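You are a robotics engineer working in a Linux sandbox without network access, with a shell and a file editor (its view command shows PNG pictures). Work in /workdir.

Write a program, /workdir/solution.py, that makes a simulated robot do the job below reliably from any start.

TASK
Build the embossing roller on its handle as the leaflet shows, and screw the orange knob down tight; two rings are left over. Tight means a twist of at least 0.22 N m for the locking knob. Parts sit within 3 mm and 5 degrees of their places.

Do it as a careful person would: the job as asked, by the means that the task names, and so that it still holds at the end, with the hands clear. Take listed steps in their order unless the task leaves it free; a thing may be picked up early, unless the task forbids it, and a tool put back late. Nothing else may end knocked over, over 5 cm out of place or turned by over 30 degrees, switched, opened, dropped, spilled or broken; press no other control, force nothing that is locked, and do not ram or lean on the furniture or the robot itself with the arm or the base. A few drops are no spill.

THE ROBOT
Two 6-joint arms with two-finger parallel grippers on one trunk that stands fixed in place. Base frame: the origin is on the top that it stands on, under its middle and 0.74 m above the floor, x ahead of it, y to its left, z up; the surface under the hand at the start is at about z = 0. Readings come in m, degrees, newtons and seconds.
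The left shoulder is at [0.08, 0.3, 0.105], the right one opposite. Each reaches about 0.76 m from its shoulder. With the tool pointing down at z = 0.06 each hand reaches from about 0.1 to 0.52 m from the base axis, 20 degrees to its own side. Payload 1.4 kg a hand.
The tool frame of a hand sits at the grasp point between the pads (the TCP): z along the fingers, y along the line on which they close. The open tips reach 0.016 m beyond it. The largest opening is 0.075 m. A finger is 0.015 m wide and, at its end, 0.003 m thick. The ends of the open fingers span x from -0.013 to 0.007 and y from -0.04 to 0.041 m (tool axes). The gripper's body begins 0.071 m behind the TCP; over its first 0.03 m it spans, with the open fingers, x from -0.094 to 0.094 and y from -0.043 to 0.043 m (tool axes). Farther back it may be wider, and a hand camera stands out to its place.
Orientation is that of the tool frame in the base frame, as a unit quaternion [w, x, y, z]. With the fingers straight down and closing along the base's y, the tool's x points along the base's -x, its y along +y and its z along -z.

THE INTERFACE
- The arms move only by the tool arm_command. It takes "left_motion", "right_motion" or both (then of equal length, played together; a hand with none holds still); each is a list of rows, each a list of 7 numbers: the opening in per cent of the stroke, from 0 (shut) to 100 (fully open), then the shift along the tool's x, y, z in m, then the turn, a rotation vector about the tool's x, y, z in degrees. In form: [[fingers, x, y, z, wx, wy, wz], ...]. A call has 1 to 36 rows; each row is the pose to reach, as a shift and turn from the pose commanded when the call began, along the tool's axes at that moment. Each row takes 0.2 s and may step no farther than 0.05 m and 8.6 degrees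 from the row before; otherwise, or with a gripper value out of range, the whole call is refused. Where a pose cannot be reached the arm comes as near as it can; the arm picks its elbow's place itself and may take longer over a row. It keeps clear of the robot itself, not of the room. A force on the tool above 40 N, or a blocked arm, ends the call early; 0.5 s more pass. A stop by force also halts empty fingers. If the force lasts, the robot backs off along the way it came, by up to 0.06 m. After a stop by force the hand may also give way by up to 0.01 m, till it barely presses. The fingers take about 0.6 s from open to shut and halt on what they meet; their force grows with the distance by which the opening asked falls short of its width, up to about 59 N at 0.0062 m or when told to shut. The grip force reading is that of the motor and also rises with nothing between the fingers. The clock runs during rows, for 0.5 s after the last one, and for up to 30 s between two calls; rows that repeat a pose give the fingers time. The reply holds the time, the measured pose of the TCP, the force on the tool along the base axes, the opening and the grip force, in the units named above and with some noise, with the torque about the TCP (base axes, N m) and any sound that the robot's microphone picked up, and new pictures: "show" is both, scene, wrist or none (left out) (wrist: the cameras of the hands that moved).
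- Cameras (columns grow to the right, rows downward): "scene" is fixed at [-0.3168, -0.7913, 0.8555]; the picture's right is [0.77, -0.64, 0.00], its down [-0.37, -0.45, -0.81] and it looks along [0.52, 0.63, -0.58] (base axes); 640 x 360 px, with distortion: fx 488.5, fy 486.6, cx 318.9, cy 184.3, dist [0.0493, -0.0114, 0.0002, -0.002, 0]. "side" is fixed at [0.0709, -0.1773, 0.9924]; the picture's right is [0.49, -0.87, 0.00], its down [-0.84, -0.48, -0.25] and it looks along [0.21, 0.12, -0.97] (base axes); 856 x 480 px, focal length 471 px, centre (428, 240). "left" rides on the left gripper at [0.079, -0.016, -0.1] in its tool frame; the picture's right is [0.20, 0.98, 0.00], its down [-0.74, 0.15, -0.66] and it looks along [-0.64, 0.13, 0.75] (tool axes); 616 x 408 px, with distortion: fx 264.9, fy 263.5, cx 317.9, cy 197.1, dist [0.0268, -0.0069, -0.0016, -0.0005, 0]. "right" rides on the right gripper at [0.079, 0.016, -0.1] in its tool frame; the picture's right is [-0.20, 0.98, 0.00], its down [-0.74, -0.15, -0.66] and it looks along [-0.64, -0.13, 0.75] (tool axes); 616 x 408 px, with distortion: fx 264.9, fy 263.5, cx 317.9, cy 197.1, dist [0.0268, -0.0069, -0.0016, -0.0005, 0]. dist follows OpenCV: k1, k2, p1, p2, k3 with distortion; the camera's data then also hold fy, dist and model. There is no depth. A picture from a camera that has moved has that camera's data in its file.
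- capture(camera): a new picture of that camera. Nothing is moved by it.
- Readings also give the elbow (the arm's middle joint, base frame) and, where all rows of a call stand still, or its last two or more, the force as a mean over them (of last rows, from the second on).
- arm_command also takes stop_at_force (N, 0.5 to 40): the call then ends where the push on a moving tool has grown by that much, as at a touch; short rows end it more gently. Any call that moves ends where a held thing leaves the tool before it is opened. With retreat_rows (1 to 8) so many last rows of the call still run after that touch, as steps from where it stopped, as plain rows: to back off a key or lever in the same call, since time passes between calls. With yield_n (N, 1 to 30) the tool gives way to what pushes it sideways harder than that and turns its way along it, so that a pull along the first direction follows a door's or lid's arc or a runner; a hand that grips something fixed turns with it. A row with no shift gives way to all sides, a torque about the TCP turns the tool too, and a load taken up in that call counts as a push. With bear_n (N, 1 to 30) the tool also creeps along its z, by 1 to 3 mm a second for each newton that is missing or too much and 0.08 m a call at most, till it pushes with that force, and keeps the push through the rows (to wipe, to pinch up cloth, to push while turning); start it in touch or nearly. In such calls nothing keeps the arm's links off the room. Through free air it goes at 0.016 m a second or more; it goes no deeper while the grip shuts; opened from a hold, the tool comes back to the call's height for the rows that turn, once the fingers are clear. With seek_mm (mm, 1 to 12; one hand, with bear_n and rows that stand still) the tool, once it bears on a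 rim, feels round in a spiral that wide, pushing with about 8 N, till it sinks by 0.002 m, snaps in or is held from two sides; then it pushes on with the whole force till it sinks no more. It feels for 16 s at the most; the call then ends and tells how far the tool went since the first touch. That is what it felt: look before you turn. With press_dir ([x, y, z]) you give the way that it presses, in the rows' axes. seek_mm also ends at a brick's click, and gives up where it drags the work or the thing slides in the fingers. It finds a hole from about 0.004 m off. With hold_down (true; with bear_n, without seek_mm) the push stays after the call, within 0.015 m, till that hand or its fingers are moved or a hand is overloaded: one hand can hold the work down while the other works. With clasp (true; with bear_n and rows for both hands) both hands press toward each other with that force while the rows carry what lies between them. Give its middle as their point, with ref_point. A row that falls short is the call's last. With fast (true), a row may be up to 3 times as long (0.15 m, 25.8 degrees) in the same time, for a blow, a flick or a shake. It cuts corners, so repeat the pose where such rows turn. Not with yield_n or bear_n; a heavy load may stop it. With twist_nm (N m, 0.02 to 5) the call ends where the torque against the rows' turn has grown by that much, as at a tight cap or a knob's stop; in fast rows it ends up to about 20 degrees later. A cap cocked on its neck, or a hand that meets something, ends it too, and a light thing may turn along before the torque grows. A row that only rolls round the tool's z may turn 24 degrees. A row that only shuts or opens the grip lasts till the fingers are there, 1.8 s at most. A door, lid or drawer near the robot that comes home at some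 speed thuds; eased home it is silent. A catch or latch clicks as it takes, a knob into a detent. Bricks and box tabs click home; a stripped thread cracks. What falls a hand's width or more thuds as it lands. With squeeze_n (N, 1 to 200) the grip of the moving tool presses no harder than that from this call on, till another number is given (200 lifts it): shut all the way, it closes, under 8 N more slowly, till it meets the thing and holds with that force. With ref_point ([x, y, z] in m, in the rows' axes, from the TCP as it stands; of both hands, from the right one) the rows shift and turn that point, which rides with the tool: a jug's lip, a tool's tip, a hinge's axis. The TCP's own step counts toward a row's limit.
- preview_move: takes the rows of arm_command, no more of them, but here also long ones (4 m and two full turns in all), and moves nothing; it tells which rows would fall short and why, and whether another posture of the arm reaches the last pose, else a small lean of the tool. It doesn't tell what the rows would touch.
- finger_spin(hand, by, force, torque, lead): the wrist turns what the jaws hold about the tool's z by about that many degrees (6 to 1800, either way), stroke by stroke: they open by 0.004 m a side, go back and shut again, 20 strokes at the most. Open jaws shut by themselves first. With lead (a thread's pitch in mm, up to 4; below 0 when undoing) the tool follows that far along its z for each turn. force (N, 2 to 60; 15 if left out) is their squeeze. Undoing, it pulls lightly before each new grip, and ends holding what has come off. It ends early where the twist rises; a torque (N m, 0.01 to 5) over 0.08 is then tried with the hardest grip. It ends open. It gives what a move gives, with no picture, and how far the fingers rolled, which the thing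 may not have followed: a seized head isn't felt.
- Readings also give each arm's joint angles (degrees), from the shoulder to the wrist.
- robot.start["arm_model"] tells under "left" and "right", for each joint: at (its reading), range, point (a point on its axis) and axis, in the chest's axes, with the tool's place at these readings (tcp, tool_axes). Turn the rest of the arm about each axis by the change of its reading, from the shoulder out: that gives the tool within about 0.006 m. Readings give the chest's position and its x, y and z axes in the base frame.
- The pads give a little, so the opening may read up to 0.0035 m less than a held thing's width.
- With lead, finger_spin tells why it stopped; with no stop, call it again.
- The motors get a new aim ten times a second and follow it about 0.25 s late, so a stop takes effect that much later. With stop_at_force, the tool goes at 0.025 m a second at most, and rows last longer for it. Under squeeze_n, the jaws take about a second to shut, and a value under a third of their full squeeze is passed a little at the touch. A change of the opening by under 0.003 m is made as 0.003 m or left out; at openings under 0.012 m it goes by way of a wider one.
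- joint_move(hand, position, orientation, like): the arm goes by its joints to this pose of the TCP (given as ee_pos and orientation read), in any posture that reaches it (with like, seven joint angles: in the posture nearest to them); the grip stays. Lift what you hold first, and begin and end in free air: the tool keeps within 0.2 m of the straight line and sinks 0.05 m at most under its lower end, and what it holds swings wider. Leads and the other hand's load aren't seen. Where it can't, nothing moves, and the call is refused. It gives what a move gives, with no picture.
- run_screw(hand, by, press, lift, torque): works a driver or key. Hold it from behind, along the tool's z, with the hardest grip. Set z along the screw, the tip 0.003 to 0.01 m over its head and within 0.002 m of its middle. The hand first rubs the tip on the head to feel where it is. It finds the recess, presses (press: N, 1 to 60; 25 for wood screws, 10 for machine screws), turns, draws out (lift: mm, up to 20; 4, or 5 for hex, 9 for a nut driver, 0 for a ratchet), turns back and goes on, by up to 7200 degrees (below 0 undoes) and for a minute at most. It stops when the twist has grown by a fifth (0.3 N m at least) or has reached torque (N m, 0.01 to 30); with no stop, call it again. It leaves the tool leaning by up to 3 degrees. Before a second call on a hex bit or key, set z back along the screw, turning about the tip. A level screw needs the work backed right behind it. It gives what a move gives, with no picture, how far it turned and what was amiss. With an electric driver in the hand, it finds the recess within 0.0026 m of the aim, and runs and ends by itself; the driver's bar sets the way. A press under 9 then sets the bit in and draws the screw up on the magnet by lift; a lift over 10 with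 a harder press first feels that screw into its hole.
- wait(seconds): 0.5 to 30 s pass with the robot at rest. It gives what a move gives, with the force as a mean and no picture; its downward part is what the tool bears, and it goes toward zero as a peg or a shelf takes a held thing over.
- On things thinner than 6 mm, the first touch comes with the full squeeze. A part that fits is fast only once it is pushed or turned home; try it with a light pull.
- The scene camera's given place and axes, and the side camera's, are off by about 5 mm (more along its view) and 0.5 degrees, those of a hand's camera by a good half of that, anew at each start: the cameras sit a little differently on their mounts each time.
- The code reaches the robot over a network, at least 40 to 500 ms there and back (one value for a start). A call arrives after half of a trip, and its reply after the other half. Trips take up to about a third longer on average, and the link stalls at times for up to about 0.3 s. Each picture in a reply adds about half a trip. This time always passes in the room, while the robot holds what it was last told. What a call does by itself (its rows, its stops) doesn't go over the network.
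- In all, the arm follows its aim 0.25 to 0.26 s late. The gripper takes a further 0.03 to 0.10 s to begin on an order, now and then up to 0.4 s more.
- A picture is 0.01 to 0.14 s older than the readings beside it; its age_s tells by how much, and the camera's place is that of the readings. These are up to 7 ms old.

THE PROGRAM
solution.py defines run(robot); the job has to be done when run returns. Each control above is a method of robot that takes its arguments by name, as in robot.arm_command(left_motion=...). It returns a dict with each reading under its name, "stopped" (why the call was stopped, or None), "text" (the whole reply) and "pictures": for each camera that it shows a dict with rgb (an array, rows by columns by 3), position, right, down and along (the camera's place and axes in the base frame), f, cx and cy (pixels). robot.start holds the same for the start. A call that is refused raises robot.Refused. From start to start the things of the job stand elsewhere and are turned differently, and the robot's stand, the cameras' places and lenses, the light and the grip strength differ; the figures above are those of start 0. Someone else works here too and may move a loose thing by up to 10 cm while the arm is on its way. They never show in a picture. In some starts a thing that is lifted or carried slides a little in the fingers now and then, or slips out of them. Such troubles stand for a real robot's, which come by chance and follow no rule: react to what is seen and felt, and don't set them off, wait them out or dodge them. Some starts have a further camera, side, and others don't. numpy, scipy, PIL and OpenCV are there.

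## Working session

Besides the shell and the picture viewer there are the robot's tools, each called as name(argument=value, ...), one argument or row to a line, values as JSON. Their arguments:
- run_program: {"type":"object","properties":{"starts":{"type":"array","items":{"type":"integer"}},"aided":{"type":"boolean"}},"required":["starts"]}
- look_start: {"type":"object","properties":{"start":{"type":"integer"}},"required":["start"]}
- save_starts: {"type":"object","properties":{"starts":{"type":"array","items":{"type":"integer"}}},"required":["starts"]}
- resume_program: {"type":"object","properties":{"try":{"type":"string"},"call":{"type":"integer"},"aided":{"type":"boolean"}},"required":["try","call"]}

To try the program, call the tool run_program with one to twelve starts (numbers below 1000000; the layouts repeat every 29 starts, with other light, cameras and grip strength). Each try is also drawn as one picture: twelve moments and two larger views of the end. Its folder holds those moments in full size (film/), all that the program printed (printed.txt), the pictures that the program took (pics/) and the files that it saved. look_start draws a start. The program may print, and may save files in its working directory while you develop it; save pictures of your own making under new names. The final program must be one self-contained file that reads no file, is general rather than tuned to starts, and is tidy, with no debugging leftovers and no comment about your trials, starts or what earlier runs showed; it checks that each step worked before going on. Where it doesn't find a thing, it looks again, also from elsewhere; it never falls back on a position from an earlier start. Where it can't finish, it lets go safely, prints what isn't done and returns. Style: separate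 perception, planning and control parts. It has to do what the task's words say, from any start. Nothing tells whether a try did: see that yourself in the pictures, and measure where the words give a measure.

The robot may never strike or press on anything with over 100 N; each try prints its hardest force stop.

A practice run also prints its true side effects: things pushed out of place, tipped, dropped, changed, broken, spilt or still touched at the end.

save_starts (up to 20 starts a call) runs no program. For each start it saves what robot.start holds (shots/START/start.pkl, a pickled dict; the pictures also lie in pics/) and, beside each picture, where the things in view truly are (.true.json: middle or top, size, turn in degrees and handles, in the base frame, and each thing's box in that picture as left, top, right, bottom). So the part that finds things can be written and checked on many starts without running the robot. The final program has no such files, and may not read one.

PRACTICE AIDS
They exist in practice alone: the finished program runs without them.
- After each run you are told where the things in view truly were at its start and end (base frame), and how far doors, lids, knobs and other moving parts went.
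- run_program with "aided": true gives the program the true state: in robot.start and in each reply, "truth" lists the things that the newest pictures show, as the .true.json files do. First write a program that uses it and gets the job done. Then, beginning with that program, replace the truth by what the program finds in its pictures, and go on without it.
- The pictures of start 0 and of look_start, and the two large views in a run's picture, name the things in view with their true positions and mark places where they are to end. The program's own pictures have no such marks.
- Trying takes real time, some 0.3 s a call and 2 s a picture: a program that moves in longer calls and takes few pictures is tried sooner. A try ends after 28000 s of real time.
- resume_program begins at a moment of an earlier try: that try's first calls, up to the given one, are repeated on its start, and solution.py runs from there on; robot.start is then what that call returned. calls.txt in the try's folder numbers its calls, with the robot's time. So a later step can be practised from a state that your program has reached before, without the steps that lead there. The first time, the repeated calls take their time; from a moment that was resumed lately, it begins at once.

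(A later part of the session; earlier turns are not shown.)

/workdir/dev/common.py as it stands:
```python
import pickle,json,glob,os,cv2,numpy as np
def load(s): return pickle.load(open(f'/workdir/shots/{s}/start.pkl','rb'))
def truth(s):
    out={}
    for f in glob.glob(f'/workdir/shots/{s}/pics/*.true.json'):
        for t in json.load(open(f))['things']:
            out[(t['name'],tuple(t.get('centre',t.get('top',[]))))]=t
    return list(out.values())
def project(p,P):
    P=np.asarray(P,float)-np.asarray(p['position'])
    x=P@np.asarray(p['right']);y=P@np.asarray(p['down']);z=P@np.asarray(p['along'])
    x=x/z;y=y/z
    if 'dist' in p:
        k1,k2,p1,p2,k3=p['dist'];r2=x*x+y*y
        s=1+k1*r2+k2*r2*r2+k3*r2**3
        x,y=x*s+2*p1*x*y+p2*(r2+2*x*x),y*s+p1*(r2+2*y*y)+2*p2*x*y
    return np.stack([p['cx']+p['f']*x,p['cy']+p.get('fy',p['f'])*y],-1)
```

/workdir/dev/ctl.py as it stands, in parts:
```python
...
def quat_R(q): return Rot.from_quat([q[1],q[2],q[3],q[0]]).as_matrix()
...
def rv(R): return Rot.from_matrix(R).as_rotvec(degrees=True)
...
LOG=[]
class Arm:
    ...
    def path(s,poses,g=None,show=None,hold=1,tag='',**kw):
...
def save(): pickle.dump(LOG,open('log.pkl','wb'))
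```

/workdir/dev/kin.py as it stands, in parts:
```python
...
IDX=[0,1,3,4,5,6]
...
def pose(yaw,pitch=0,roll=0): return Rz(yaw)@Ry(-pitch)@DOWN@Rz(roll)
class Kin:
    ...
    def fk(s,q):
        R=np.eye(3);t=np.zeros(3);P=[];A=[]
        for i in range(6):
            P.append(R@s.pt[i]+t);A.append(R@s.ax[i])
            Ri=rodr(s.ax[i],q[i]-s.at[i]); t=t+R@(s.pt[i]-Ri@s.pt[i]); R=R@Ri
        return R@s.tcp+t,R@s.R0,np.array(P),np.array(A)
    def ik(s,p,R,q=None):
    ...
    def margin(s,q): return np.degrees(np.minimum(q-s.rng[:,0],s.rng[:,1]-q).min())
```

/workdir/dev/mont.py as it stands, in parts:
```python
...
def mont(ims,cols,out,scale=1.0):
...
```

run_program(
  starts=[0,1],
)

```text
start 0: the program crashed; ended at 33 s after 28 calls; force stops 0; side effects: none; picture: runs/006_start0/film.png
truly, at the start (base frame, m): zigzag ring middle [0.362, -0.143, 0.005], turned 32.0 degrees; spacer ring middle [0.261, 0.094, 0.005], turned 97.0 degrees; stitch ring middle [0.242, -0.246, 0.005], turned -2.0 degrees; pearl ring middle [0.436, 0.278, 0.006], turned -29.0 degrees; fluted ring middle [0.478, 0.118, 0.01], turned 127.0 degrees; pearl ring middle [0.129, -0.121, 0.006], turned 123.0 degrees; stitch ring middle [0.352, 0.097, 0.005], turned -166.0 degrees; spacer ring middle [0.44, -0.106, 0.005], turned 146.0 degrees; zigzag ring middle [0.29, 0.235, 0.005], turned -5.0 degrees; locking knob middle [0.297, 0.004, 0.012], turned -50.0 degrees; rope ring middle [0.445, -0.224, 0.006], turned 63.0 degrees; l-letter tile middle [0.404, 0.396, 0.011], turned -97.0 degrees; rope ring middle [0.449, 0.197, 0.006], turned 100.0 degrees; y-letter tile middle [0.338, 0.396, 0.011], turned 179.0 degrees; y-letter tile middle [0.464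, 0.393, 0.011], turned 98.0 degrees; i-letter tile middle [0.4, 0.448, 0.011], turned 178.0 degrees
truly, at the end (base frame, m): zigzag ring middle [0.362, -0.143, 0.005], turned 32.0 degrees; spacer ring middle [0.261, 0.094, 0.005], turned 97.0 degrees; stitch ring middle [0.242, -0.246, 0.005], turned -2.0 degrees; pearl ring middle [0.436, 0.278, 0.006], turned -29.0 degrees; fluted ring middle [0.478, 0.118, 0.01], turned 127.0 degrees; pearl ring middle [0.129, -0.121, 0.006], turned 123.0 degrees; stitch ring middle [0.352, 0.097, 0.005], turned -166.0 degrees; spacer ring middle [0.44, -0.106, 0.005], turned 146.0 degrees; zigzag ring middle [0.29, 0.235, 0.005], turned -5.0 degrees; locking knob middle [0.297, 0.004, 0.012], turned -50.0 degrees; l-letter tile middle [0.404, 0.396, 0.011], turned -97.0 degrees; rope ring middle [0.449, 0.197, 0.006], turned 100.0 degrees; y-letter tile middle [0.338, 0.396, 0.011], turned 179.0 degrees; y-letter tile middle [0.464, 0.393, 0.011], turned 98.0 degrees; i-letter tile middle [0.4, 0.448, 0.011], turned 178.0 degrees; h-letter tile middle [0.272, 0.392, 0.011], turned -89.0 degrees
   cmd [-0.6 -0.6 -0.6 -0.6 -0.6 -0.6] meas [-0.08  0.6   0.26  0.43  0.07 -0.08] err [0.52 1.2  0.86 1.03 0.67 0.52]
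 r t 22.1 cmd [ 0.4235 -0.1516  0.2283] err [ -3.8  -0.6 -14.3] rot [-1.32  2.88 -0.34] F [0.3, 1.4, -1.4] w 0.0751 0.2 
   cmd [-0.6 -0.6 -0.6 -0.6 -0.6 -0.6] meas [-0.33  0.7   0.11  0.56 -0.16 -0.15] err [0.27 1.3  0.71 1.16 0.44 0.45]
 r t 23.0 cmd [ 0.4309 -0.1559  0.2484] err [ -4.3  -1.2 -15.7] rot [-1.46  3.17 -0.87] F [0.4, -0.5, -1.4] w 0.0751 0.2 
   cmd [-2. -2. -2. -2. -2. -2.] meas [-1.65 -0.8  -1.11 -0.63 -1.09 -1.16] err [0.35 1.2  0.89 1.37 0.91 0.84]
 r t 24.0 cmd [ 0.42 -0.15  0.22] err [ 2.8  0.8 10.9] rot [ 1.03 -2.    0.74] F [0.3, 0.8, 1.1] w 0.0751 0.0 
   cmd [0. 0. 0. 0. 0. 0.] meas [-0.27 -0.77 -0.84 -0.62 -0.71 -0.74] err [-0.27 -0.77 -0.84 -0.62 -0.71 -0.74]
   cmd [0. 0. 0. 0. 0. 0.] meas [-0.13 -0.54 -0.41 -0.63 -0.33 -0.43] err [-0.13 -0.54 -0.41 -0.63 -0.33 -0.43]
 r t 28.6 cmd [ 0.4072 -0.1456  0.1934] err [ 7.2  4.8 10. ] rot [ 1.76 -2.36  1.03] F [0.9, -0.3, 0.2] w 0.0751 0.0 
   cmd [2. 2. 2. 2. 2. 2.] meas [1.82 1.66 0.91 0.54 0.89 1.21] err [-0.18 -0.34 -1.09 -1.46 -1.11 -0.79]
dither r t 31.6 cmd [ 0.42 -0.15  0.22] err [ -0.9   0.  -10.7] rot [-0.81  1.7  -0.07] F [1.1, 1.4, -0.1] w 0.0751 0.0 
   cmd [0. 0. 0. 0. 0. 0.] meas [0.11 0.96 0.75 0.17 0.17 0.11] err [0.11 0.96 0.75 0.17 0.17 0.11]
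 r t 32.5 cmd [ 0.4072 -0.1456  0.1934] err [4.9 1.1 9.9] rot [ 1.49 -2.16  0.96] F [0.3, 0.6, 1.0] w 0.0751 0.0 
   cmd [2. 2. 2. 2. 2. 2.] meas [1.5  1.11 1.49 0.79 0.91 0.91] err [-0.5  -0.89 -0.51 -1.21 -1.09 -1.09]
Traceback (most recent call last):
  File "solution.py", line 18, in run
    a.path([a.k.fk(q0+np.radians(amp*(1-i/n)*(-1)**i*np.array([.5,.5,.5,1,1,1])))[:2] for i in range(n+1)],hold=0,tag='dither'); show(q0)
    ~~~~~~^^^^^^^^^^^^^^^^^^^^^^^^^^^^^^^^^^^^^^^^^^^^^^^^^^^^^^^^^^^^^^^^^^^^^^^^^^^^^^^^^^^^^^^^^^^^^^^^^^^^^^^^^^^^^^^^^^^^^
  File "/workdir/dev/ctl.py", line 32, in path
    r=s.r.arm_command(**{s.side+'_motion':rows},**kw)
Refused: row 2 steps farther than a row can; nothing moved

start 1: the program crashed; ended at 33 s after 28 calls; force stops 0; side effects: none; picture: runs/006_start1/film.png
truly, at the start (base frame, m): zigzag ring middle [0.272, -0.101, 0.005], turned 4.0 degrees; spacer ring middle [0.36, 0.178, 0.005], turned 115.0 degrees; stitch ring middle [0.321, -0.197, 0.005], turned -91.0 degrees; pearl ring middle [0.416, 0.284, 0.006], turned 146.0 degrees; fluted ring middle [0.448, 0.067, 0.01], turned -131.0 degrees; pearl ring middle [0.204, 0.001, 0.006], turned -33.0 degrees; stitch ring middle [0.297, 0.037, 0.005], turned -51.0 degrees; spacer ring middle [0.478, -0.048, 0.005], turned -11.0 degrees; zigzag ring middle [0.2, 0.145, 0.005], turned -8.0 degrees; locking knob middle [0.356, -0.351, 0.012], turned -74.0 degrees; l-letter tile middle [0.404, 0.396, 0.011], turned -97.0 degrees; rope ring middle [0.445, -0.224, 0.006], turned 63.0 degrees; rope ring middle [0.449, 0.197, 0.006], turned 100.0 degrees; y-letter tile middle [0.338, 0.396, 0.011], turned 179.0 degrees; y-letter tile middle [0.464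, 0.393, 0.011], turned 98.0 degrees; i-letter tile middle [0.4, 0.448, 0.011], turned 178.0 degrees
truly, at the end (base frame, m): zigzag ring middle [0.272, -0.101, 0.005], turned 4.0 degrees; spacer ring middle [0.36, 0.178, 0.005], turned 115.0 degrees; stitch ring middle [0.321, -0.197, 0.005], turned -91.0 degrees; pearl ring middle [0.416, 0.284, 0.006], turned 146.0 degrees; fluted ring middle [0.448, 0.067, 0.01], turned -131.0 degrees; pearl ring middle [0.204, 0.001, 0.006], turned -33.0 degrees; stitch ring middle [0.297, 0.037, 0.005], turned -51.0 degrees; spacer ring middle [0.478, -0.048, 0.005], turned -11.0 degrees; zigzag ring middle [0.2, 0.145, 0.005], turned -8.0 degrees; locking knob middle [0.356, -0.351, 0.012], turned -74.0 degrees; l-letter tile middle [0.404, 0.396, 0.011], turned -97.0 degrees; rope ring middle [0.449, 0.197, 0.006], turned 100.0 degrees; y-letter tile middle [0.338, 0.396, 0.011], turned 179.0 degrees; y-letter tile middle [0.464, 0.393, 0.011], turned 98.0 degrees; i-letter tile middle [0.4, 0.448, 0.011], turned 178.0 degrees; h-letter tile middle [0.272, 0.392, 0.011], turned -89.0 degrees
[-0.6 -0.6 -0.6 -0.6 -0.6 -0.6] meas [-0.24  0.14  0.3  -0.14  0.06 -0.19] err [0.36 0.74 0.9  0.46 0.66 0.41]
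 r t 22.7 cmd [ 0.4235 -0.1516  0.2283] err [ -2.7   0.  -10.5] rot [-1.    1.84 -0.31] F [-0.3, 0.4, -1.1] w 0.0749 0.1 
   cmd [-0.6 -0.6 -0.6 -0.6 -0.6 -0.6] meas [-0.27  0.15  0.25 -0.12 -0.06 -0.19] err [0.33 0.75 0.85 0.48 0.54 0.41]
 r t 23.6 cmd [ 0.4309 -0.1559  0.2484] err [ -3.7  -2.4 -17.7] rot [-1.55  3.27 -1.01] F [-0.4, -0.1, -1.5] w 0.0749 0.0 
   cmd [-2. -2. -2. -2. -2. -2.] meas [-1.83 -0.82 -0.66 -0.94 -1.07 -1.22] err [0.17 1.18 1.34 1.06 0.93 0.78]
 r t 24.5 cmd [ 0.42 -0.15  0.22] err [ 4.1  0.6 12.8] rot [ 1.48 -2.39  0.72] F [1.0, -0.4, 0.2] w 0.0749 0.0 
   cmd [0. 0. 0. 0. 0. 0.] meas [-0.51 -0.9  -0.92 -0.94 -1.06 -0.77] err [-0.51 -0.9  -0.92 -0.94 -1.06 -0.77]
   cmd [0. 0. 0. 0. 0. 0.] meas [-0.33 -0.88 -0.56 -0.95 -0.74 -0.44] err [-0.33 -0.88 -0.56 -0.95 -0.74 -0.44]
 r t 29.2 cmd [ 0.4072 -0.1456  0.1934] err [ 4.8  3.2 10.5] rot [ 1.74 -2.25  1.03] F [0.5, 0.3, 0.4] w 0.0749 0.1 
   cmd [2. 2. 2. 2. 2. 2.] meas [1.73 1.14 1.37 0.7  0.83 1.14] err [-0.27 -0.86 -0.63 -1.3  -1.17 -0.86]
dither r t 32.2 cmd [ 0.42 -0.15  0.22] err [ -2.3  -0.2 -10.4] rot [-1.02  1.8  -0.25] F [0.7, -0.8, -0.7] w 0.0749 0.0 
   cmd [0. 0. 0. 0. 0. 0.] meas [0.27 0.84 0.75 0.46 0.48 0.33] err [0.27 0.84 0.75 0.46 0.48 0.33]
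 r t 33.1 cmd [ 0.4072 -0.1456  0.1934] err [ 5.4  1.9 13. ] rot [ 1.74 -2.6   0.78] F [0.1, -0.5, 1.0] w 0.0749 0.1 
   cmd [2. 2. 2. 2. 2. 2.] meas [1.58 0.99 1.06 0.85 0.99 1.18] err [-0.42 -1.01 -0.94 -1.15 -1.01 -0.82]
Traceback (most recent call last):
  File "solution.py", line 18, in run
    a.path([a.k.fk(q0+np.radians(amp*(1-i/n)*(-1)**i*np.array([.5,.5,.5,1,1,1])))[:2] for i in range(n+1)],hold=0,tag='dither'); show(q0)
    ~~~~~~^^^^^^^^^^^^^^^^^^^^^^^^^^^^^^^^^^^^^^^^^^^^^^^^^^^^^^^^^^^^^^^^^^^^^^^^^^^^^^^^^^^^^^^^^^^^^^^^^^^^^^^^^^^^^^^^^^^^^
  File "/workdir/dev/ctl.py", line 32, in path
    r=s.r.arm_command(**{s.side+'_motion':rows},**kw)
Refused: row 2 steps farther than a row can; nothing moved
```

```bash
cd /workdir; for s in 0 1; do grep "meas" runs/006_start$s/printed.txt; echo; done
```

```text
   cmd [0. 0. 0. 0. 0. 0.] meas [-0.22 -0.79  1.47  0.56 -0.58  0.31] err [-0.22 -0.79  1.47  0.56 -0.58  0.31]
   cmd [0.5 0.5 0.5 0.5 0.5 0.5] meas [ 0.14 -0.35  1.51  0.5  -0.3   0.38] err [-0.36 -0.85  1.01 -0.   -0.8  -0.12]
   cmd [1. 1. 1. 1. 1. 1.] meas [0.73 0.52 1.26 0.62 0.07 0.41] err [-0.27 -0.48  0.26 -0.38 -0.93 -0.59]
   cmd [1.5 1.5 1.5 1.5 1.5 1.5] meas [1.21 0.96 1.32 0.57 0.54 0.69] err [-0.29 -0.54 -0.18 -0.93 -0.96 -0.81]
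   cmd [2. 2. 2. 2. 2. 2.] meas [1.55 1.53 1.28 1.02 0.96 1.44] err [-0.45 -0.47 -0.72 -0.98 -1.04 -0.56]
   cmd [2.2 2.2 2.2 2.2 2.2 2.2] meas [1.89 1.54 1.3  1.21 1.42 1.69] err [-0.31 -0.66 -0.9  -0.99 -0.78 -0.51]
   cmd [2.4 2.4 2.4 2.4 2.4 2.4] meas [1.88 1.71 1.59 1.6  1.5  1.84] err [-0.52 -0.69 -0.81 -0.8  -0.9  -0.56]
   cmd [2.6 2.6 2.6 2.6 2.6 2.6] meas [2.09 1.94 1.77 1.93 1.63 1.93] err [-0.51 -0.66 -0.83 -0.67 -0.97 -0.67]
   cmd [2.8 2.8 2.8 2.8 2.8 2.8] meas [2.48 1.95 2.41 1.86 2.17 2.35] err [-0.32 -0.85 -0.39 -0.94 -0.63 -0.45]
   cmd [2.4 2.4 2.4 2.4 2.4 2.4] meas [2.26 2.   2.34 1.98 1.94 2.2 ] err [-0.14 -0.4  -0.06 -0.42 -0.46 -0.2 ]
   cmd [2. 2. 2. 2. 2. 2.] meas [2.12 1.9  2.47 1.83 1.93 2.18] err [ 0.12 -0.1   0.47 -0.17 -0.07  0.18]
   cmd [1.6 1.6 1.6 1.6 1.6 1.6] meas [1.9  1.95 2.36 1.9  1.99 2.17] err [0.3  0.35 0.76 0.3  0.39 0.57]
   cmd [1.2 1.2 1.2 1.2 1.2 1.2] meas [1.55 1.84 2.49 1.76 1.84 1.74] err [0.35 0.64 1.29 0.56 0.64 0.54]
   cmd [0.8 0.8 0.8 0.8 0.8 0.8] meas [1.12 1.96 1.76 1.94 1.39 1.39] err [0.32 1.16 0.96 1.14 0.59 0.59]
   cmd [0.4 0.4 0.4 0.4 0.4 0.4] meas [0.96 1.89 0.93 1.72 1.2  1.2 ] err [0.56 1.49 0.53 1.32 0.8  0.8 ]
   cmd [0. 0. 0. 0. 0. 0.] meas [0.34 1.08 0.89 1.2  0.77 0.86] err [0.34 1.08 0.89 1.2  0.77 0.86]
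   cmd [-0.2 -0.2 -0.2 -0.2 -0.2 -0.2] meas [0.24 0.97 0.91 0.75 0.36 0.35] err [0.44 1.17 1.11 0.95 0.56 0.55]
   cmd [-0.4 -0.4 -0.4 -0.4 -0.4 -0.4] meas [0.09 0.84 0.51 0.53 0.16 0.09] err [0.49 1.24 0.91 0.93 0.56 0.49]
   cmd [-0.6 -0.6 -0.6 -0.6 -0.6 -0.6] meas [-0.08  0.6   0.26  0.43  0.07 -0.08] err [0.52 1.2  0.86 1.03 0.67 0.52]
   cmd [-0.6 -0.6 -0.6 -0.6 -0.6 -0.6] meas [-0.33  0.7   0.11  0.56 -0.16 -0.15] err [0.27 1.3  0.71 1.16 0.44 0.45]
   cmd [-2. -2. -2. -2. -2. -2.] meas [-1.65 -0.8  -1.11 -0.63 -1.09 -1.16] err [0.35 1.2  0.89 1.37 0.91 0.84]
   cmd [0. 0. 0. 0. 0. 0.] meas [-0.27 -0.77 -0.84 -0.62 -0.71 -0.74] err [-0.27 -0.77 -0.84 -0.62 -0.71 -0.74]
   cmd [0. 0. 0. 0. 0. 0.] meas [-0.13 -0.54 -0.41 -0.63 -0.33 -0.43] err [-0.13 -0.54 -0.41 -0.63 -0.33 -0.43]
   cmd [2. 2. 2. 2. 2. 2.] meas [1.82 1.66 0.91 0.54 0.89 1.21] err [-0.18 -0.34 -1.09 -1.46 -1.11 -0.79]
   cmd [0. 0. 0. 0. 0. 0.] meas [0.11 0.96 0.75 0.17 0.17 0.11] err [0.11 0.96 0.75 0.17 0.17 0.11]
   cmd [2. 2. 2. 2. 2. 2.] meas [1.5  1.11 1.49 0.79 0.91 0.91] err [-0.5  -0.89 -0.51 -1.21 -1.09 -1.09]

   cmd [0. 0. 0. 0. 0. 0.] meas [-0.49 -0.99  1.6   0.4  -0.56  0.5 ] err [-0.49 -0.99  1.6   0.4  -0.56  0.5 ]
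   cmd [0.5 0.5 0.5 0.5 0.5 0.5] meas [-0.16 -0.66  1.66  0.35 -0.58  0.36] err [-0.66 -1.16  1.16 -0.15 -1.08 -0.14]
   cmd [1. 1. 1. 1. 1. 1.] meas [ 0.4   0.02  1.42  0.59 -0.05  0.45] err [-0.6  -0.98  0.42 -0.41 -1.05 -0.55]
   cmd [1.5 1.5 1.5 1.5 1.5 1.5] meas [1.18 0.2  1.7  0.36 0.75 1.05] err [-0.32 -1.3   0.2  -1.14 -0.75 -0.45]
   cmd [2. 2. 2. 2. 2. 2.] meas [1.59 0.75 1.73 0.71 1.2  1.28] err [-0.41 -1.25 -0.27 -1.29 -0.8  -0.72]
   cmd [2.2 2.2 2.2 2.2 2.2 2.2] meas [1.72 1.27 1.53 1.37 1.43 1.52] err [-0.48 -0.93 -0.67 -0.83 -0.77 -0.68]
   cmd [2.4 2.4 2.4 2.4 2.4 2.4] meas [2.12 1.43 1.73 1.53 1.73 1.88] err [-0.28 -0.97 -0.67 -0.87 -0.67 -0.52]
   cmd [2.6 2.6 2.6 2.6 2.6 2.6] meas [2.35 1.58 2.1  1.67 2.01 1.96] err [-0.25 -1.02 -0.5  -0.93 -0.59 -0.64]
   cmd [2.8 2.8 2.8 2.8 2.8 2.8] meas [2.36 1.67 2.45 1.74 2.11 2.35] err [-0.44 -1.13 -0.35 -1.06 -0.69 -0.45]
   cmd [2.4 2.4 2.4 2.4 2.4 2.4] meas [2.23 1.78 2.33 1.96 2.03 2.36] err [-0.17 -0.62 -0.07 -0.44 -0.37 -0.04]
   cmd [2. 2. 2. 2. 2. 2.] meas [2.15 1.69 2.42 1.85 2.04 2.39] err [ 0.15 -0.31  0.42 -0.15  0.04  0.39]
   cmd [1.6 1.6 1.6 1.6 1.6 1.6] meas [2.06 1.71 2.36 1.91 2.09 2.18] err [0.46 0.11 0.76 0.31 0.49 0.58]
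   cmd [1.2 1.2 1.2 1.2 1.2 1.2] meas [1.56 1.66 2.1  1.74 1.88 1.82] err [0.36 0.46 0.9  0.54 0.68 0.62]
   cmd [0.8 0.8 0.8 0.8 0.8 0.8] meas [1.09 1.6  2.2  1.5  1.47 1.43] err [0.29 0.8  1.4  0.7  0.67 0.63]
   cmd [0.4 0.4 0.4 0.4 0.4 0.4] meas [0.74 1.53 1.34 1.21 1.21 1.08] err [0.34 1.13 0.94 0.81 0.81 0.68]
   cmd [0. 0. 0. 0. 0. 0.] meas [0.27 1.37 0.92 1.   0.82 0.77] err [0.27 1.37 0.92 1.   0.82 0.77]
   cmd [-0.2 -0.2 -0.2 -0.2 -0.2 -0.2] meas [0.02 1.03 0.88 0.58 0.2  0.29] err [0.22 1.23 1.08 0.78 0.4  0.49]
   cmd [-0.4 -0.4 -0.4 -0.4 -0.4 -0.4] meas [-0.07  0.93  0.46  0.59  0.09  0.07] err [0.33 1.33 0.86 0.99 0.49 0.47]
   cmd [-0.6 -0.6 -0.6 -0.6 -0.6 -0.6] meas [-0.24  0.14  0.3  -0.14  0.06 -0.19] err [0.36 0.74 0.9  0.46 0.66 0.41]
   cmd [-0.6 -0.6 -0.6 -0.6 -0.6 -0.6] meas [-0.27  0.15  0.25 -0.12 -0.06 -0.19] err [0.33 0.75 0.85 0.48 0.54 0.41]
   cmd [-2. -2. -2. -2. -2. -2.] meas [-1.83 -0.82 -0.66 -0.94 -1.07 -1.22] err [0.17 1.18 1.34 1.06 0.93 0.78]
   cmd [0. 0. 0. 0. 0. 0.] meas [-0.51 -0.9  -0.92 -0.94 -1.06 -0.77] err [-0.51 -0.9  -0.92 -0.94 -1.06 -0.77]
   cmd [0. 0. 0. 0. 0. 0.] meas [-0.33 -0.88 -0.56 -0.95 -0.74 -0.44] err [-0.33 -0.88 -0.56 -0.95 -0.74 -0.44]
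   cmd [2. 2. 2. 2. 2. 2.] meas [1.73 1.14 1.37 0.7  0.83 1.14] err [-0.27 -0.86 -0.63 -1.3  -1.17 -0.86]
   cmd [0. 0. 0. 0. 0. 0.] meas [0.27 0.84 0.75 0.46 0.48 0.33] err [0.27 0.84 0.75 0.46 0.48 0.33]
   cmd [2. 2. 2. 2. 2. 2.] meas [1.58 0.99 1.06 0.85 0.99 1.18] err [-0.42 -1.01 -0.94 -1.15 -1.01 -0.82]
```

```bash
cd /workdir; python3 - <<'E'
import sys; sys.path.insert(0,'/workdir/dev')
from common import *; from mont import mont; from ctl import quat_R
import itertools
ims=[]
for s,c,side in [(18,'side','left'),(4,'scene','right'),(7,'scene','right'),(25,'side','left'),(22,'side','right'),(21,'side','left')]:
    d=load(s);p=d['pictures'][c]; P=np.array(d[side+'_ee_pos']);R=quat_R(d[side+'_orientation'])
    Z=4
    im=cv2.resize(p['rgb'][...,::-1].copy(),None,fx=Z,fy=Z,interpolation=cv2.INTER_CUBIC)
    def pr(x): return tuple(((project(p,P+R@np.array(x))+0.5)*Z).astype(int))
    def box(lo,hi,col):
        V=list(itertools.product(*zip(lo,hi)))
        for a,b in itertools.combinations(V,2):
            if sum(x!=y for x,y in zip(a,b))==1: cv2.line(im,pr(a),pr(b),col,1,cv2.LINE_AA)
    box([-0.035,-0.07,-0.101],[0.035,0.07,-0.071],(0,255,0))
    box([-0.013,-0.04,0.0],[0.007,0.04,0.016],(0,0,255))
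    cy=0.016 if side=='right' else -0.016
    cv2.circle(im,pr([0.079,cy,-0.1]),4,(0,255,255),-1)
    u,v=pr([0,0,-0.08]); h=300
    ims.append(cv2.copyMakeBorder(im,h,h,h,h,0)[v:v+2*h,u:u+2*h])
mont(ims,3,'dev/m.png',1)
E
```

```text
(no output)
```

View /workdir/dev/m.png

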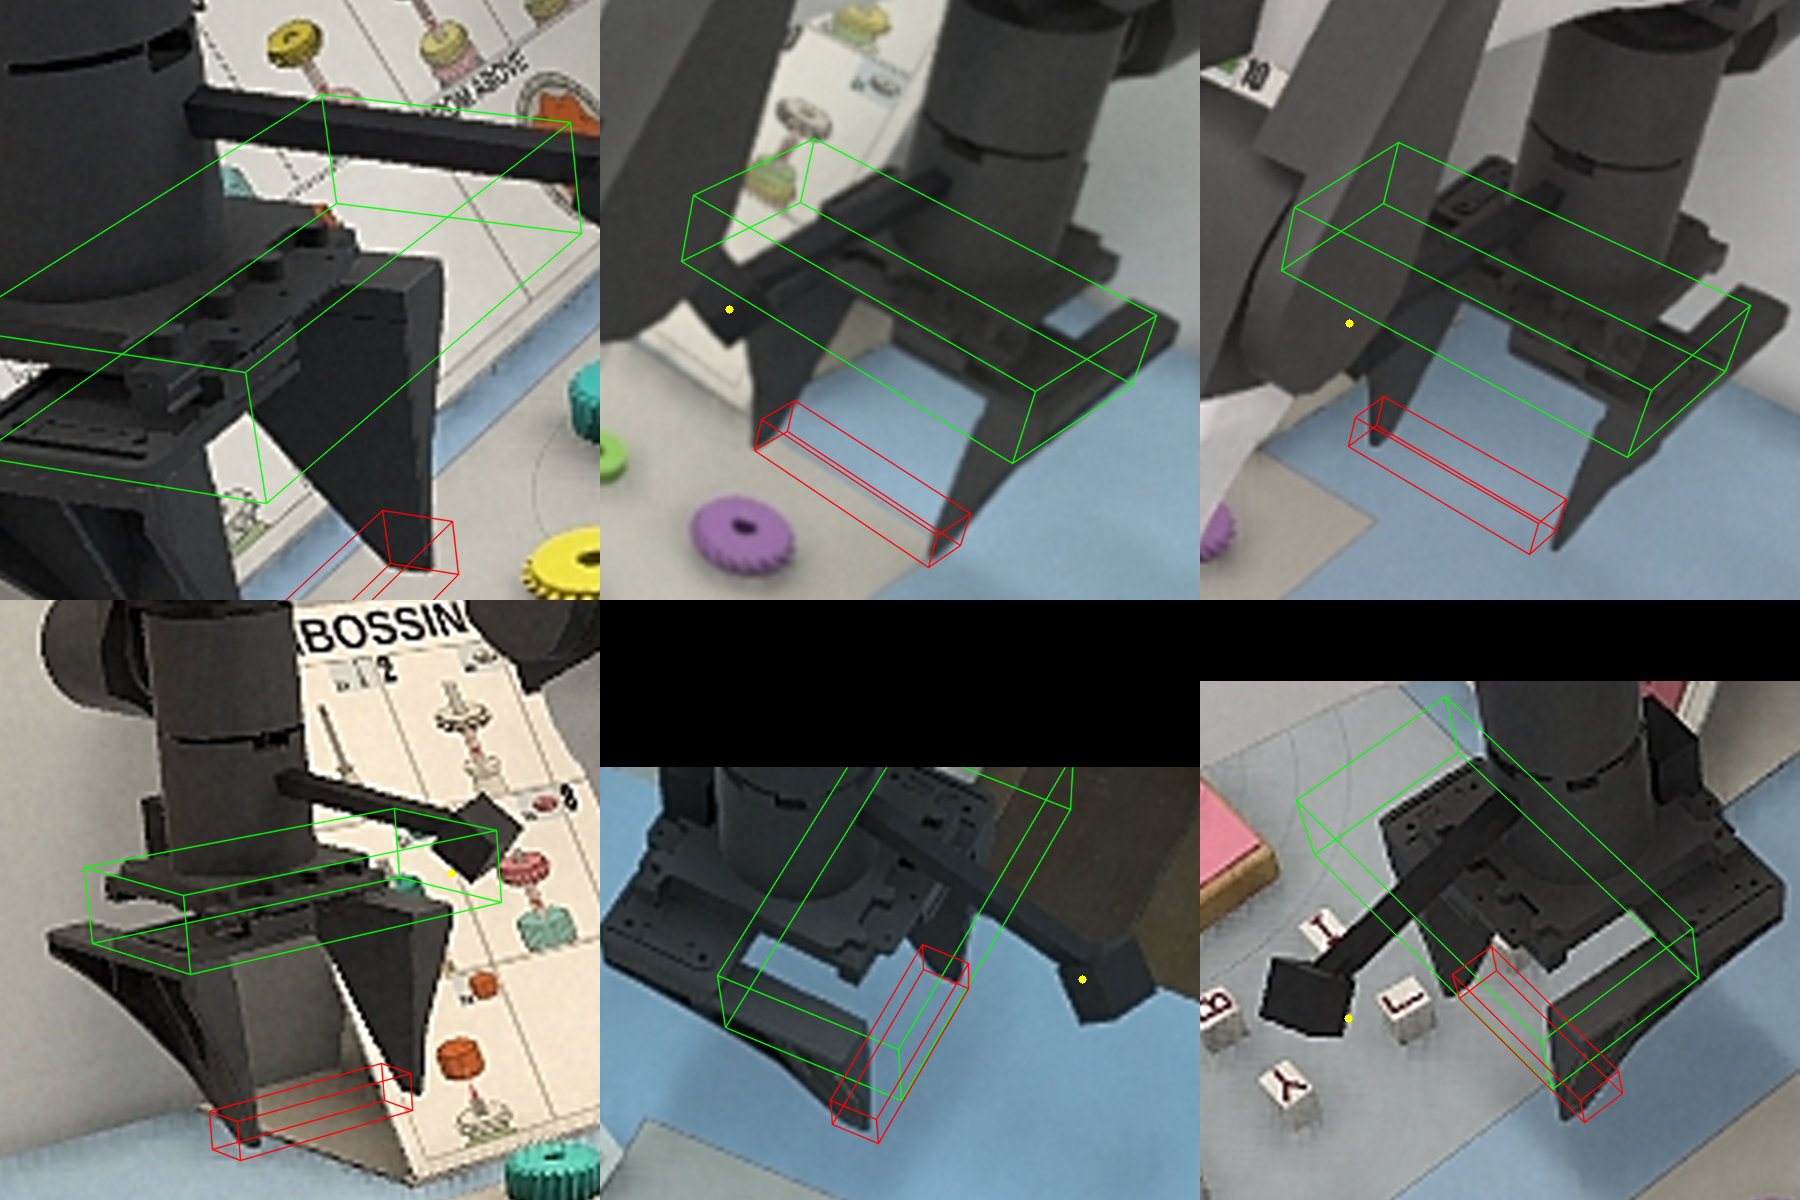

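```bash
cd /workdir; python3 - <<'E'
import sys; sys.path.insert(0,'/workdir/dev')
from common import *; from mont import mont
ims=[load(s)['pictures']['left']['rgb'][:260,:,::-1].copy() for s in range(40)]
mont(ims,5,'dev/m.png',0.62)
E
```

```text
(no output)
```

View /workdir/dev/m.png

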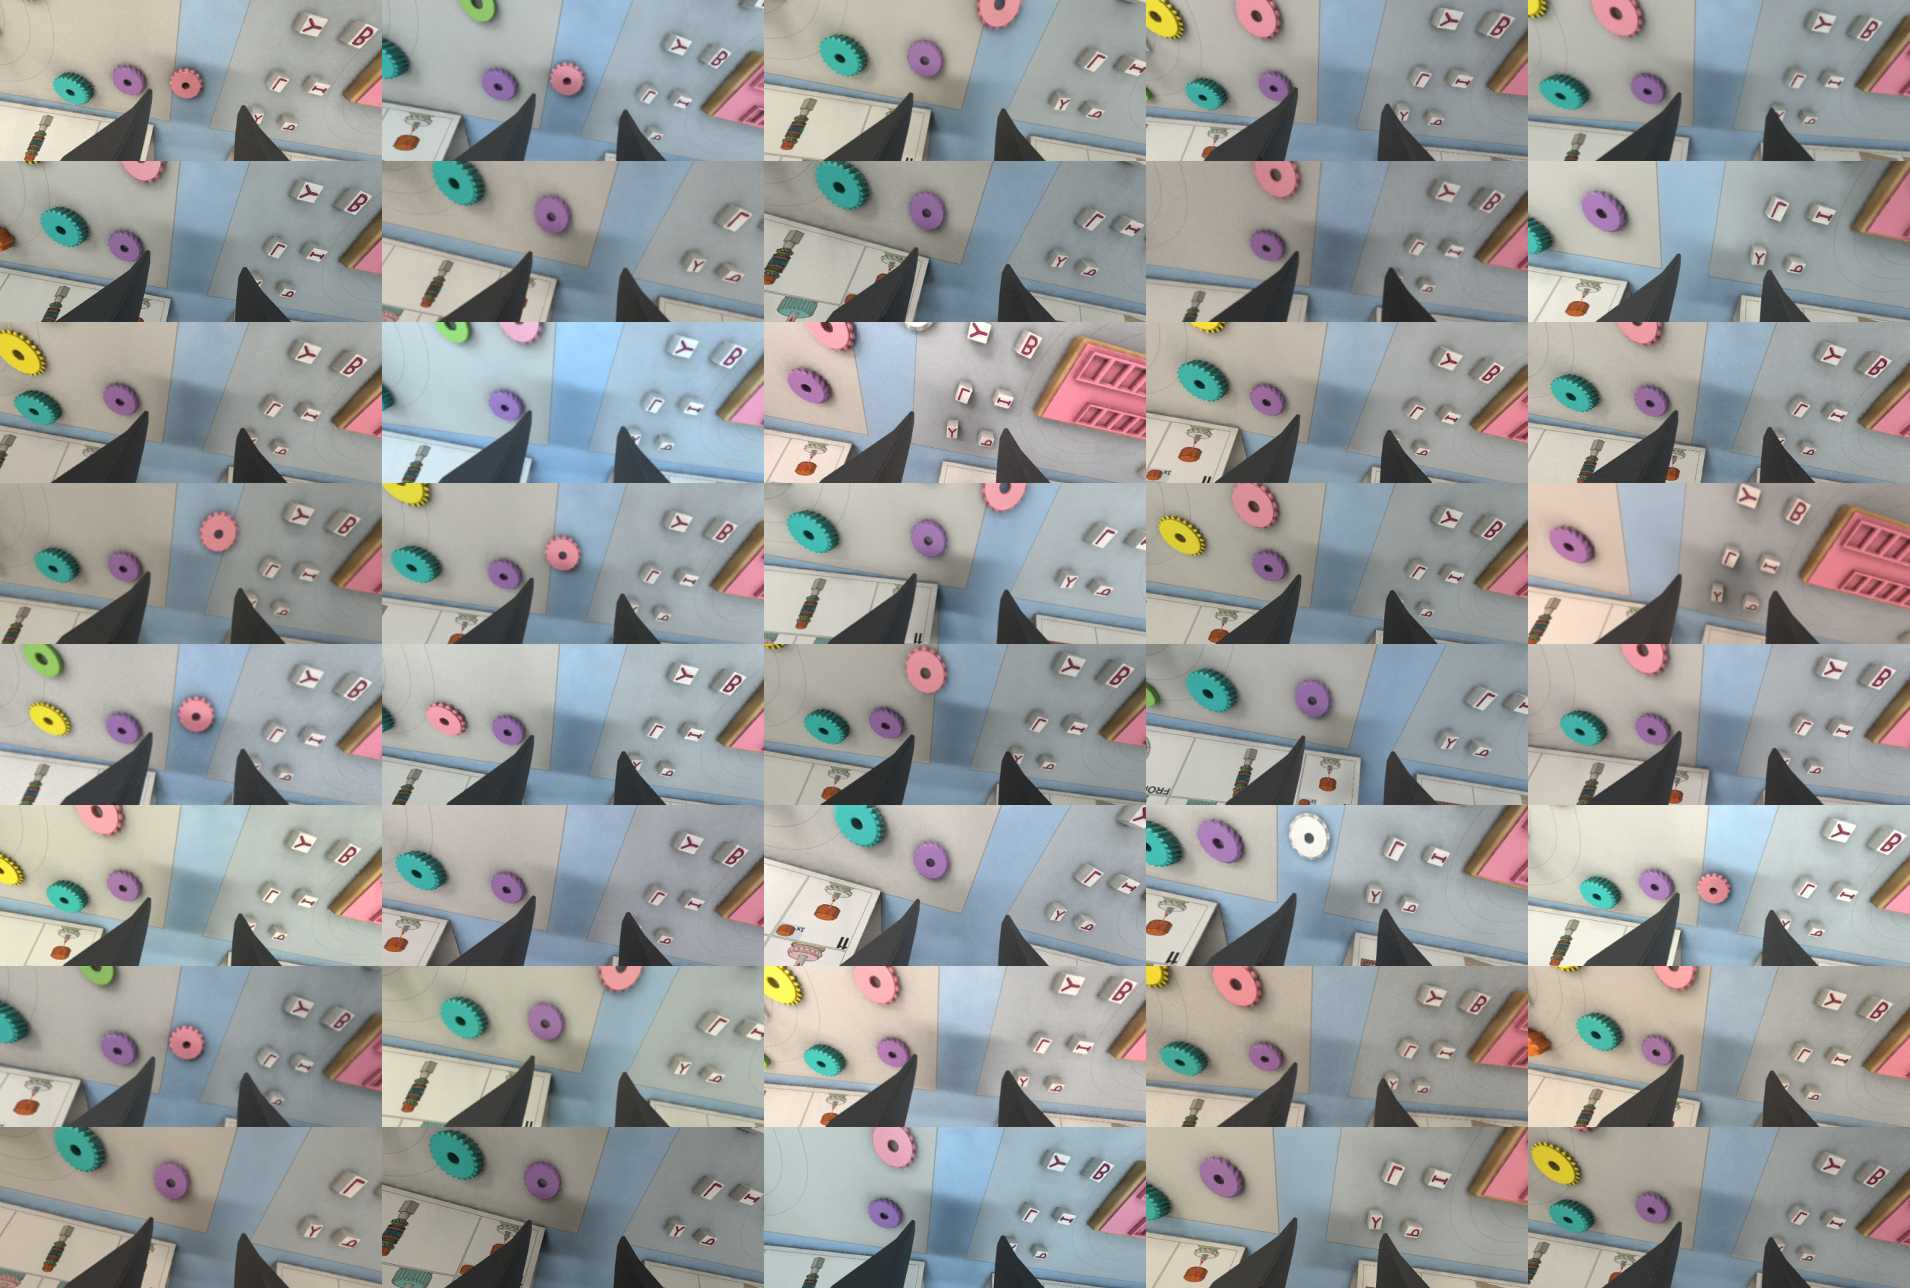

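```bash
cd /workdir; cat >> dev/ctl.py <<'E'
def jgo(a,p,R,**kw):
    q0,_=a.k.ik(a.p,a.R,np.radians(np.array(a.last[a.side+'_joint angles'])[IDX]));q1,ok=a.k.ik(p,R,q0)
    assert ok and a.k.margin(q1)>0.5,(p,np.degrees(q1))
    n=1
    while True:
        P=[a.k.fk(q0+(q1-q0)*k/n)[:2] for k in range(n+1)]
        if all(np.linalg.norm(x[0]-y[0])<0.045 and np.linalg.norm(rv(x[1].T@y[1]))<7.5 for x,y in zip(P,P[1:])): break
        n+=1
    return a.path(P[1:],**kw)
def polar(a,az,r,z,pitch,dyaw=0):
    s=1 if a.side=='right' else -1
    t=np.radians(az*s); return np.r_[a.base+r*np.array([np.cos(t),np.sin(t)]),z],pose((az+dyaw)*s,pitch)
E
cat > solution.py <<'E'
import sys; sys.path.insert(0,'/workdir/dev')
from ctl import *
def run(robot):
  try:
    LOG.append(dict(robot.start,tag='start'))
    for side in ('right','left'):
        a=Arm(robot,side)
        for v in [(0,0.2,0.14,-3),(35,0.2,0.14,-3),(70,0.2,0.14,-3),(70,0.3,0.19,12),(40,0.3,0.19,12),(10,0.3,0.19,12),(20,0.36,0.09,25),(20,0.28,0.08,32),(50,0.25,0.08,32),(50,0.25,0.08,32,-30),(45,0.2,0.2,25),(42,0.3,0.24,30),(42,0.38,0.25,35),(42,0.3,0.22,25),(0,0.25,0.2,20)]:
            jgo(a,*polar(a,*v),show='wrist',tag=str(v))
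  finally: save()
E
```

```text
(no output)
```

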